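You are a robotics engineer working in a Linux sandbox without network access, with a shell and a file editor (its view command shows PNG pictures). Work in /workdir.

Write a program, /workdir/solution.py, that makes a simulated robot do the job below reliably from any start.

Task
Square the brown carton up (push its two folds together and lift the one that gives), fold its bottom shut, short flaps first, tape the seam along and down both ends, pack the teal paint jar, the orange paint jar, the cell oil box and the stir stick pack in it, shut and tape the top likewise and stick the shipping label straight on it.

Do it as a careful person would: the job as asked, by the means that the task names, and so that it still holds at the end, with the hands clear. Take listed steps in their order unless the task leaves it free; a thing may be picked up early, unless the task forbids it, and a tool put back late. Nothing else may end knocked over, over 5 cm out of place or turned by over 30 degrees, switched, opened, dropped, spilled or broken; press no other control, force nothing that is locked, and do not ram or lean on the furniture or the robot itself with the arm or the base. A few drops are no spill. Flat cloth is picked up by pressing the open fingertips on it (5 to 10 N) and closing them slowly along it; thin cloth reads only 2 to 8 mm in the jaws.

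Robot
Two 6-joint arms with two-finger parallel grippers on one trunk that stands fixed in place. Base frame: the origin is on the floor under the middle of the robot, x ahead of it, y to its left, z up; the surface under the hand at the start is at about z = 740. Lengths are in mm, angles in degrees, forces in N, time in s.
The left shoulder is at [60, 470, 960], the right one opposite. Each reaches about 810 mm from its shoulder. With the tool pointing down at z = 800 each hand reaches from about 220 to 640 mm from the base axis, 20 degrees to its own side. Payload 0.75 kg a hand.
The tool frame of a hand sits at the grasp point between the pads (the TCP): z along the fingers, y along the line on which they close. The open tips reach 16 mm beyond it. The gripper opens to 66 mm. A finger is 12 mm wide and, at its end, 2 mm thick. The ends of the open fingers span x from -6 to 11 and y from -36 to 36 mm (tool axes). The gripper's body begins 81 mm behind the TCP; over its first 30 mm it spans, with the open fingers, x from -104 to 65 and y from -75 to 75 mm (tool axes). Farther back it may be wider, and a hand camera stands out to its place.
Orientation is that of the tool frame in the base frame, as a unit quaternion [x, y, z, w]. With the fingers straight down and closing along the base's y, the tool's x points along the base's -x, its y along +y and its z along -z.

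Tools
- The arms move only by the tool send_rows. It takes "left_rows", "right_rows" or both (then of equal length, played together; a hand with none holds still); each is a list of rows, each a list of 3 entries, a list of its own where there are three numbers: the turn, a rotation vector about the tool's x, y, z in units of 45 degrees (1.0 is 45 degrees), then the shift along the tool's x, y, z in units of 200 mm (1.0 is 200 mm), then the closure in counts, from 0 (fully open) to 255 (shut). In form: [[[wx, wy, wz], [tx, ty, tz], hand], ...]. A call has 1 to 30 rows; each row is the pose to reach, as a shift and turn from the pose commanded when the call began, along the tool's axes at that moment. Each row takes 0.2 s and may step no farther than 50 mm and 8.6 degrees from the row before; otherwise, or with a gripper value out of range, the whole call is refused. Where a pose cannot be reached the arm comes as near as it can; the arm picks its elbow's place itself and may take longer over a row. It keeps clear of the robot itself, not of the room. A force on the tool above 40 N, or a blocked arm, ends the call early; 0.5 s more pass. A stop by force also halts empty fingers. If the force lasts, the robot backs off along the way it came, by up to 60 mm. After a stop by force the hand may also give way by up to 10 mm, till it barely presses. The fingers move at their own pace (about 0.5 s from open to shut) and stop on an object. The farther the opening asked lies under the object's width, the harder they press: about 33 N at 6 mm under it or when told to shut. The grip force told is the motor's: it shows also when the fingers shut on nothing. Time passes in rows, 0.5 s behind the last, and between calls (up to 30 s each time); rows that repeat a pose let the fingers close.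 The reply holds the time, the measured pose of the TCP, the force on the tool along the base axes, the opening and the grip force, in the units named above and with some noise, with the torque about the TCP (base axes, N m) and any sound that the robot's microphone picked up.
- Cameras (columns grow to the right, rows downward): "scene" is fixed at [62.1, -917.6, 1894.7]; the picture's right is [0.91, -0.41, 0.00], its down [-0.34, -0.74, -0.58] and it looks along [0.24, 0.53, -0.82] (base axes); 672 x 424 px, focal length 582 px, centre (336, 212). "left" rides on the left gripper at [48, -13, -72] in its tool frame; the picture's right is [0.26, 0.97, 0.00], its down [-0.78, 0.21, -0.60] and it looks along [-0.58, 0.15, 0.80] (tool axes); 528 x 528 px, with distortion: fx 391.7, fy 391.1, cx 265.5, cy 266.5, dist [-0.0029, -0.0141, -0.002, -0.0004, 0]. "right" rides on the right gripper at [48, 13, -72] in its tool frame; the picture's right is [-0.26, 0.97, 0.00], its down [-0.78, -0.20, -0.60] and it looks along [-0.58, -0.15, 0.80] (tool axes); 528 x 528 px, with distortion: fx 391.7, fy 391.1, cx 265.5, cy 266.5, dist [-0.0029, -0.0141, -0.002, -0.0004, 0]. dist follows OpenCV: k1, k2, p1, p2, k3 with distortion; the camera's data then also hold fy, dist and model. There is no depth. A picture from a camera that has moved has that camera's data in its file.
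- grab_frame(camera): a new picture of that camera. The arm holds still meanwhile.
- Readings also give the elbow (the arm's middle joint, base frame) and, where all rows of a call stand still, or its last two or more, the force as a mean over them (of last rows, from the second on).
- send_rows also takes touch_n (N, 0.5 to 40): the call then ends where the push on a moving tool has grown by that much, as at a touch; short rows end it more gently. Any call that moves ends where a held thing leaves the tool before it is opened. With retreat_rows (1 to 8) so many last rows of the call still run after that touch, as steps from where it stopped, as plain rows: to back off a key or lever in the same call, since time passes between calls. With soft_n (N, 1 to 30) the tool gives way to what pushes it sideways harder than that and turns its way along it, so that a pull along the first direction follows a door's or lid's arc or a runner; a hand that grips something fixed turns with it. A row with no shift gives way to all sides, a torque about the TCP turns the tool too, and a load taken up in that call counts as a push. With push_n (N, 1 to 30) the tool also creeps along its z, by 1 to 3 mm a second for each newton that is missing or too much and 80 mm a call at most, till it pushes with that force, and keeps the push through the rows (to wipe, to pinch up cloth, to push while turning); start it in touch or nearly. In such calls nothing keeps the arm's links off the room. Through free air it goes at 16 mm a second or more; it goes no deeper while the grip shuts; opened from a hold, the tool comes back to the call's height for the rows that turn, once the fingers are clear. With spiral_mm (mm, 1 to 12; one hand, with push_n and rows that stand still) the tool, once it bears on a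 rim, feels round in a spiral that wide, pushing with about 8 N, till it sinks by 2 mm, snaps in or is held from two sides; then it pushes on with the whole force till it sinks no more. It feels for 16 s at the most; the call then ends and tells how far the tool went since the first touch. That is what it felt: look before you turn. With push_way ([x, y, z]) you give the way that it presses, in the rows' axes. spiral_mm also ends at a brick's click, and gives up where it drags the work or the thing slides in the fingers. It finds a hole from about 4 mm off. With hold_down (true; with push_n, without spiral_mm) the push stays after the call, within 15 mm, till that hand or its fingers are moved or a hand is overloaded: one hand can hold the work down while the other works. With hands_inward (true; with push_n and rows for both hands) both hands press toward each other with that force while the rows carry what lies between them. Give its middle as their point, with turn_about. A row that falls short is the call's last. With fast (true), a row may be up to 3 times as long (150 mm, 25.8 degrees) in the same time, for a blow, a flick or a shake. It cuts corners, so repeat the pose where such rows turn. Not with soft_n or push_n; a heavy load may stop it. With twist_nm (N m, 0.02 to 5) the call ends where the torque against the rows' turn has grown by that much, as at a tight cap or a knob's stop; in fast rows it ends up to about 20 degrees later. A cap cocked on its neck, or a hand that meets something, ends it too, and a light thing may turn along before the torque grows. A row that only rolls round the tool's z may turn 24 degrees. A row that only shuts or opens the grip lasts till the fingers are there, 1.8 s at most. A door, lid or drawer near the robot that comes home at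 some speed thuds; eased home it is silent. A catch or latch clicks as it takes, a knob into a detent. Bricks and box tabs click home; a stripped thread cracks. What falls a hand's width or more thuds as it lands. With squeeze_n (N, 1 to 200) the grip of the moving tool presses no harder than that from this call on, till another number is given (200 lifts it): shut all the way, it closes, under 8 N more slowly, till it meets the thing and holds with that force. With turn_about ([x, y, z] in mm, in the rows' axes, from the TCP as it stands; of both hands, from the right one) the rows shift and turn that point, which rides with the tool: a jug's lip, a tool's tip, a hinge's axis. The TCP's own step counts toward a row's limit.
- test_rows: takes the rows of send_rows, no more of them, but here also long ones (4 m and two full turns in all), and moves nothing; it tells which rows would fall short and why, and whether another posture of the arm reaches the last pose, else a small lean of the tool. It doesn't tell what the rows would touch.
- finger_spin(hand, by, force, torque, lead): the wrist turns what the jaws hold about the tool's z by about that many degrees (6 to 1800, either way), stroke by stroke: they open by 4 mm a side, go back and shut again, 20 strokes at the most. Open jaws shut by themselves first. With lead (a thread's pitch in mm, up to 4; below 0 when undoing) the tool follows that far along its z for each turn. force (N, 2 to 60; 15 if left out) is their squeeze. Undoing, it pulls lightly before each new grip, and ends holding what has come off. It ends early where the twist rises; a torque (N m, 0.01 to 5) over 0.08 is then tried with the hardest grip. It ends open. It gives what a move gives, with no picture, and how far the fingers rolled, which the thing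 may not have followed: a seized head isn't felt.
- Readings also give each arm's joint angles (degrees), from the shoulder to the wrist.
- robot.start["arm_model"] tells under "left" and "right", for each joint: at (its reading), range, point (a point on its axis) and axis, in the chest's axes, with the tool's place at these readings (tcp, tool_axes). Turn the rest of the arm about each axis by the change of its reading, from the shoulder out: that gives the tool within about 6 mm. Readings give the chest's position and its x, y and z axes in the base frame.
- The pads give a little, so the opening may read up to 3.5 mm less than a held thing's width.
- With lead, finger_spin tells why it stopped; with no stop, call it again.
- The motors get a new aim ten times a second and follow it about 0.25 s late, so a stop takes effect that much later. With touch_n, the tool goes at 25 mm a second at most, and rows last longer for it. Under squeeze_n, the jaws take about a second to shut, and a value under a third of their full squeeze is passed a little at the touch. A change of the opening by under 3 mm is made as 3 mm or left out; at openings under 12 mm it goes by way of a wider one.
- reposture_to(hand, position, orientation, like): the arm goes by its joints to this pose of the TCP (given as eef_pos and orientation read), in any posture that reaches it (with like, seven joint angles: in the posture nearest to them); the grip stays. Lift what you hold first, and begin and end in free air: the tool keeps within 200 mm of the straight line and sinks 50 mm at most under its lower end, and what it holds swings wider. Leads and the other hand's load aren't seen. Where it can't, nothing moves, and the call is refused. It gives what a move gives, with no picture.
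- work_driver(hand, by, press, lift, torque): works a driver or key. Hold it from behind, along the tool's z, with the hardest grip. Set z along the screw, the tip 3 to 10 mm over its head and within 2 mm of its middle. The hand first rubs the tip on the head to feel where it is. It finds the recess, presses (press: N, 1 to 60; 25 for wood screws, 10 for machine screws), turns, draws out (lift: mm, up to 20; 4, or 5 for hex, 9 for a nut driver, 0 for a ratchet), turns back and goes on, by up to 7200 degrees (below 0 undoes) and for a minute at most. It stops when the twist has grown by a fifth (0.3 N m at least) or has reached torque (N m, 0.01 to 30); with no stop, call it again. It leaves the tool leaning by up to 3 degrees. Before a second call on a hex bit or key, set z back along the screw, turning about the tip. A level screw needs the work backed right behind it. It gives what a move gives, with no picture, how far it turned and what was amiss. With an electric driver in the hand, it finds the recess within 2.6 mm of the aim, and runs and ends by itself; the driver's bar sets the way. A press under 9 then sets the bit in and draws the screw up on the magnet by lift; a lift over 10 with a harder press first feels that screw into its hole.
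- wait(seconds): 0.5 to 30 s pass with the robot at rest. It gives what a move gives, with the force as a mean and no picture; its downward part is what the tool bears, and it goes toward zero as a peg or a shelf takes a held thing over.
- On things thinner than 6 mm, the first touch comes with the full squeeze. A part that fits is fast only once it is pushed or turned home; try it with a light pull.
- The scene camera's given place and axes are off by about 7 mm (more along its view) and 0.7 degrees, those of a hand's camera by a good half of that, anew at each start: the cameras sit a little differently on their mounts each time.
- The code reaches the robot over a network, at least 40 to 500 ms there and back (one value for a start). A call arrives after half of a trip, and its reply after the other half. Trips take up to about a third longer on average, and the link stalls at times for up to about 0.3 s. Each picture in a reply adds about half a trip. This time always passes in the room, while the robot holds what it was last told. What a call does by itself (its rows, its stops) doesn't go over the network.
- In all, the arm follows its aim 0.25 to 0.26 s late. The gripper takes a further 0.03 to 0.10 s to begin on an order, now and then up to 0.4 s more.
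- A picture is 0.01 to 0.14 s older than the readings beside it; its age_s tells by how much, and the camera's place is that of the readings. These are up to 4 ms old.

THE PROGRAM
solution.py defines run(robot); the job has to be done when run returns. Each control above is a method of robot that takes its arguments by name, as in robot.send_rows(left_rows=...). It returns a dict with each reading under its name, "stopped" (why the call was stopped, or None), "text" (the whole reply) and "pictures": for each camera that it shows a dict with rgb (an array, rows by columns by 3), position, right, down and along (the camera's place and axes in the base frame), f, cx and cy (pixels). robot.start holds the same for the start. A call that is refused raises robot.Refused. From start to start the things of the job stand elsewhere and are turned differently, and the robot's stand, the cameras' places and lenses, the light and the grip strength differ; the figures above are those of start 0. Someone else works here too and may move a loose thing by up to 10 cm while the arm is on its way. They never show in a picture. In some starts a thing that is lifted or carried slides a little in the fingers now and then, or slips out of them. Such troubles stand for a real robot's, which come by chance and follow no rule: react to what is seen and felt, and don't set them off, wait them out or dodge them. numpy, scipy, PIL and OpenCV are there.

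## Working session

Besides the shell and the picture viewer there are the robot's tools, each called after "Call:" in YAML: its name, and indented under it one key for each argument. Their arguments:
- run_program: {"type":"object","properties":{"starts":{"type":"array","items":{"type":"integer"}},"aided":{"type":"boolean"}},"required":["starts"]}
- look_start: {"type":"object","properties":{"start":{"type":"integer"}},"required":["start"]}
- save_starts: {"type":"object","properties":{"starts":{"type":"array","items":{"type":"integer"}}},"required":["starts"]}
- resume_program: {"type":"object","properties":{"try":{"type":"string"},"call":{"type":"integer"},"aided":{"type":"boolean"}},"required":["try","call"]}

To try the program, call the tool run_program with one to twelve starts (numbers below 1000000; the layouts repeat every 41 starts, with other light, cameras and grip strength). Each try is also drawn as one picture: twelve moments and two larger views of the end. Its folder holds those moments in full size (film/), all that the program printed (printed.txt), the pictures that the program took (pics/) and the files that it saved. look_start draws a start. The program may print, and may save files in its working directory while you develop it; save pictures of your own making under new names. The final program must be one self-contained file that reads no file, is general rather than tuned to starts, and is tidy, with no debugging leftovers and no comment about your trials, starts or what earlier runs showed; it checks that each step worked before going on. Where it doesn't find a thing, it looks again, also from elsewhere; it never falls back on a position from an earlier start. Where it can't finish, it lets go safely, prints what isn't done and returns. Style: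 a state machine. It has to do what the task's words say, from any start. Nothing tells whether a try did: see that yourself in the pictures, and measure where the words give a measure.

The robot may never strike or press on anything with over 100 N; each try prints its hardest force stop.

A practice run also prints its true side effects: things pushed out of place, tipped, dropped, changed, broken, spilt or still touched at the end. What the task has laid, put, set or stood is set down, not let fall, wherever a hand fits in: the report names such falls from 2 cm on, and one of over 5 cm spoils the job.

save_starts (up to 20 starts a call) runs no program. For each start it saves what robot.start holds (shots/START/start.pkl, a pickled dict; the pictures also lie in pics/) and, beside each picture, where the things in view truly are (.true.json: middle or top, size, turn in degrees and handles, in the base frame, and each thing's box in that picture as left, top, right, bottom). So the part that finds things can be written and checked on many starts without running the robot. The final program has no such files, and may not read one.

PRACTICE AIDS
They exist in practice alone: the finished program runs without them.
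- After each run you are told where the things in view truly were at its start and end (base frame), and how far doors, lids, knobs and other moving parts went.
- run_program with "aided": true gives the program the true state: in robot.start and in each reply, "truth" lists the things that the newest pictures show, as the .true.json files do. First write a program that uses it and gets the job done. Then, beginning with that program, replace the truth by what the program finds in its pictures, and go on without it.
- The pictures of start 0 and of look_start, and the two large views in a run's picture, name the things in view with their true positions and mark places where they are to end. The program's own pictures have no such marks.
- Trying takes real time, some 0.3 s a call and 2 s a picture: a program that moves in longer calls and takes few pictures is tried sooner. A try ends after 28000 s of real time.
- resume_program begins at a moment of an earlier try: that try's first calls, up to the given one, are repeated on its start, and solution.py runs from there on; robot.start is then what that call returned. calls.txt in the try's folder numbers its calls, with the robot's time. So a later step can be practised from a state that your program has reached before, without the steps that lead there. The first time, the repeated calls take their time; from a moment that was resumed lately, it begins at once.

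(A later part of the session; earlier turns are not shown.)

View /tmp/end159.png

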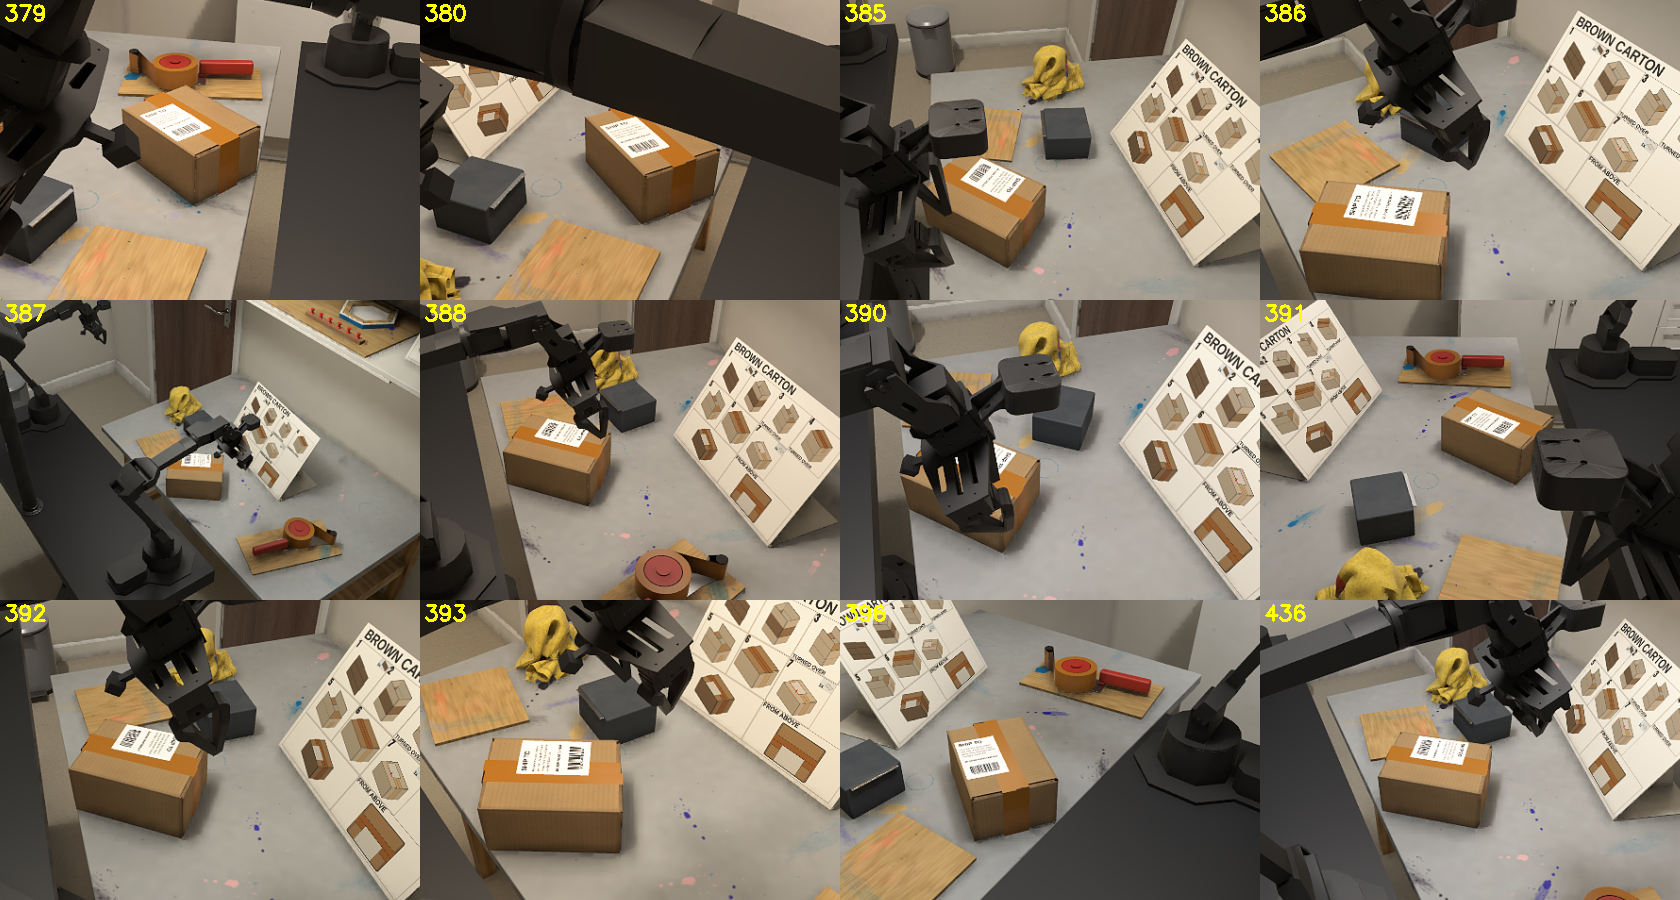

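View /tmp/sc159.png

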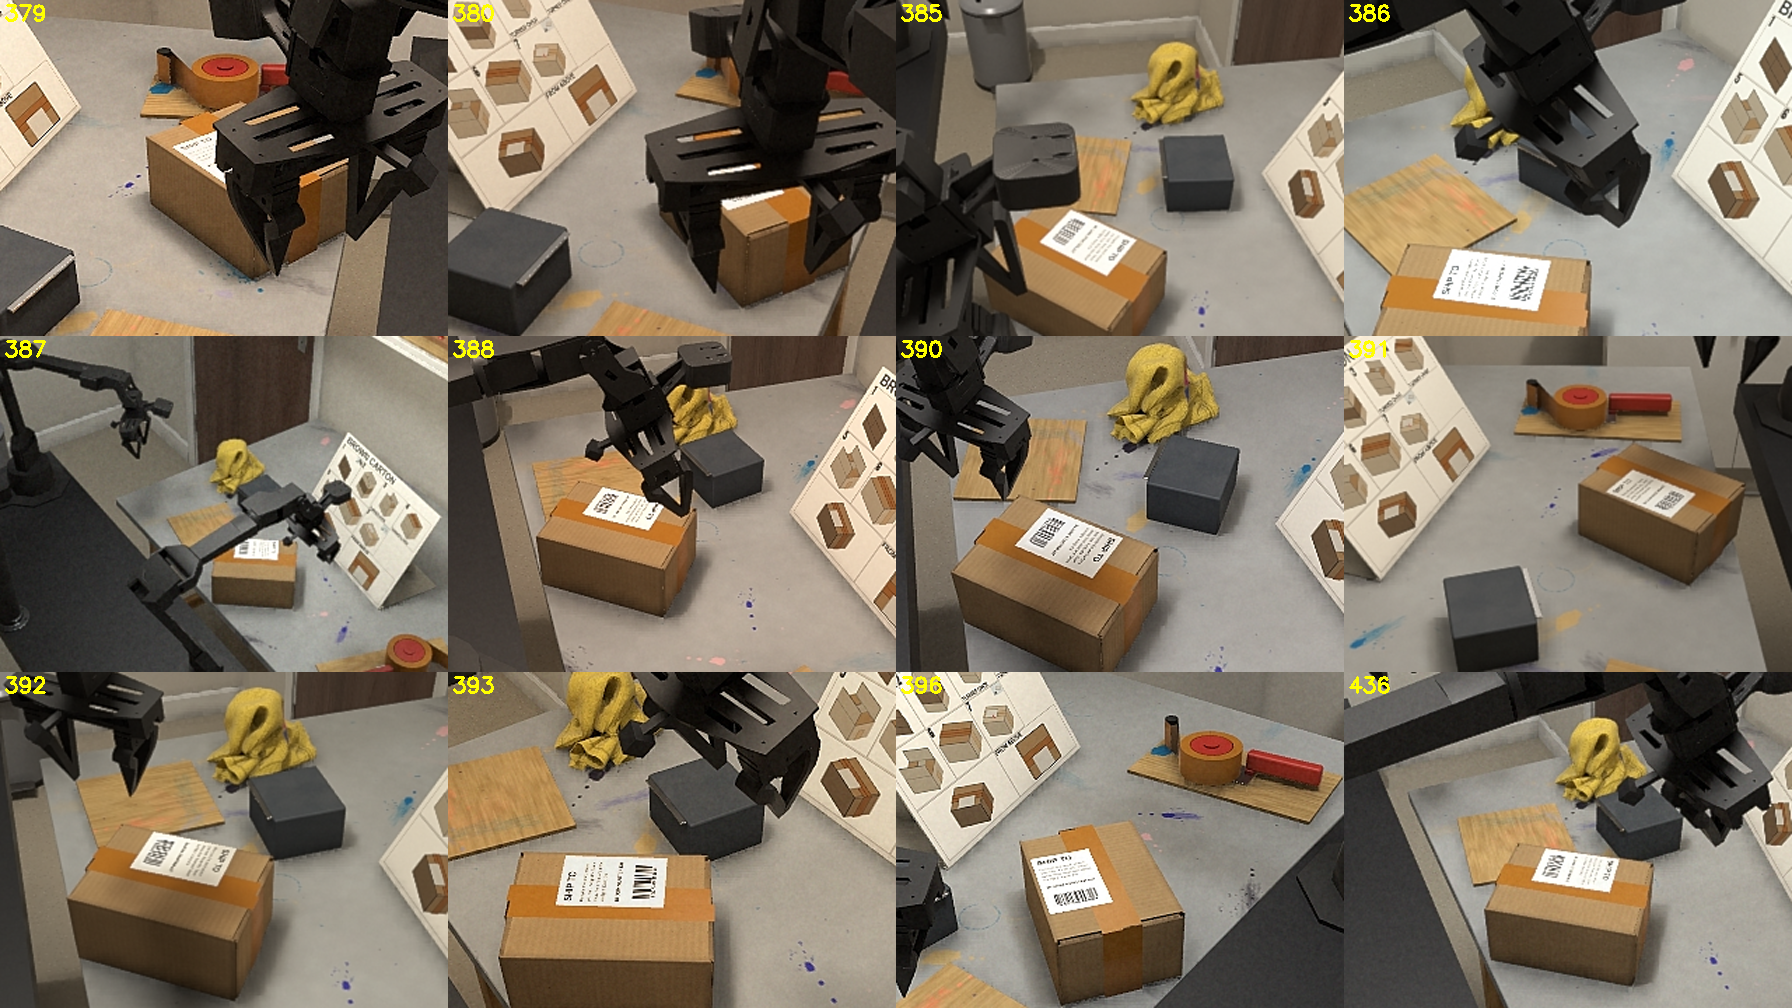

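```bash
cd /workdir; cmp solution.py runs/159_start436/solution.py && echo "identical to tested file"; python -c "import solution; print(callable(solution.run))"; grep -nE "imread|np\.load|pickle|truth|imwrite" solution.py || echo "no file access or aids"
```

```text
identical to tested file
True
no file access or aids
```

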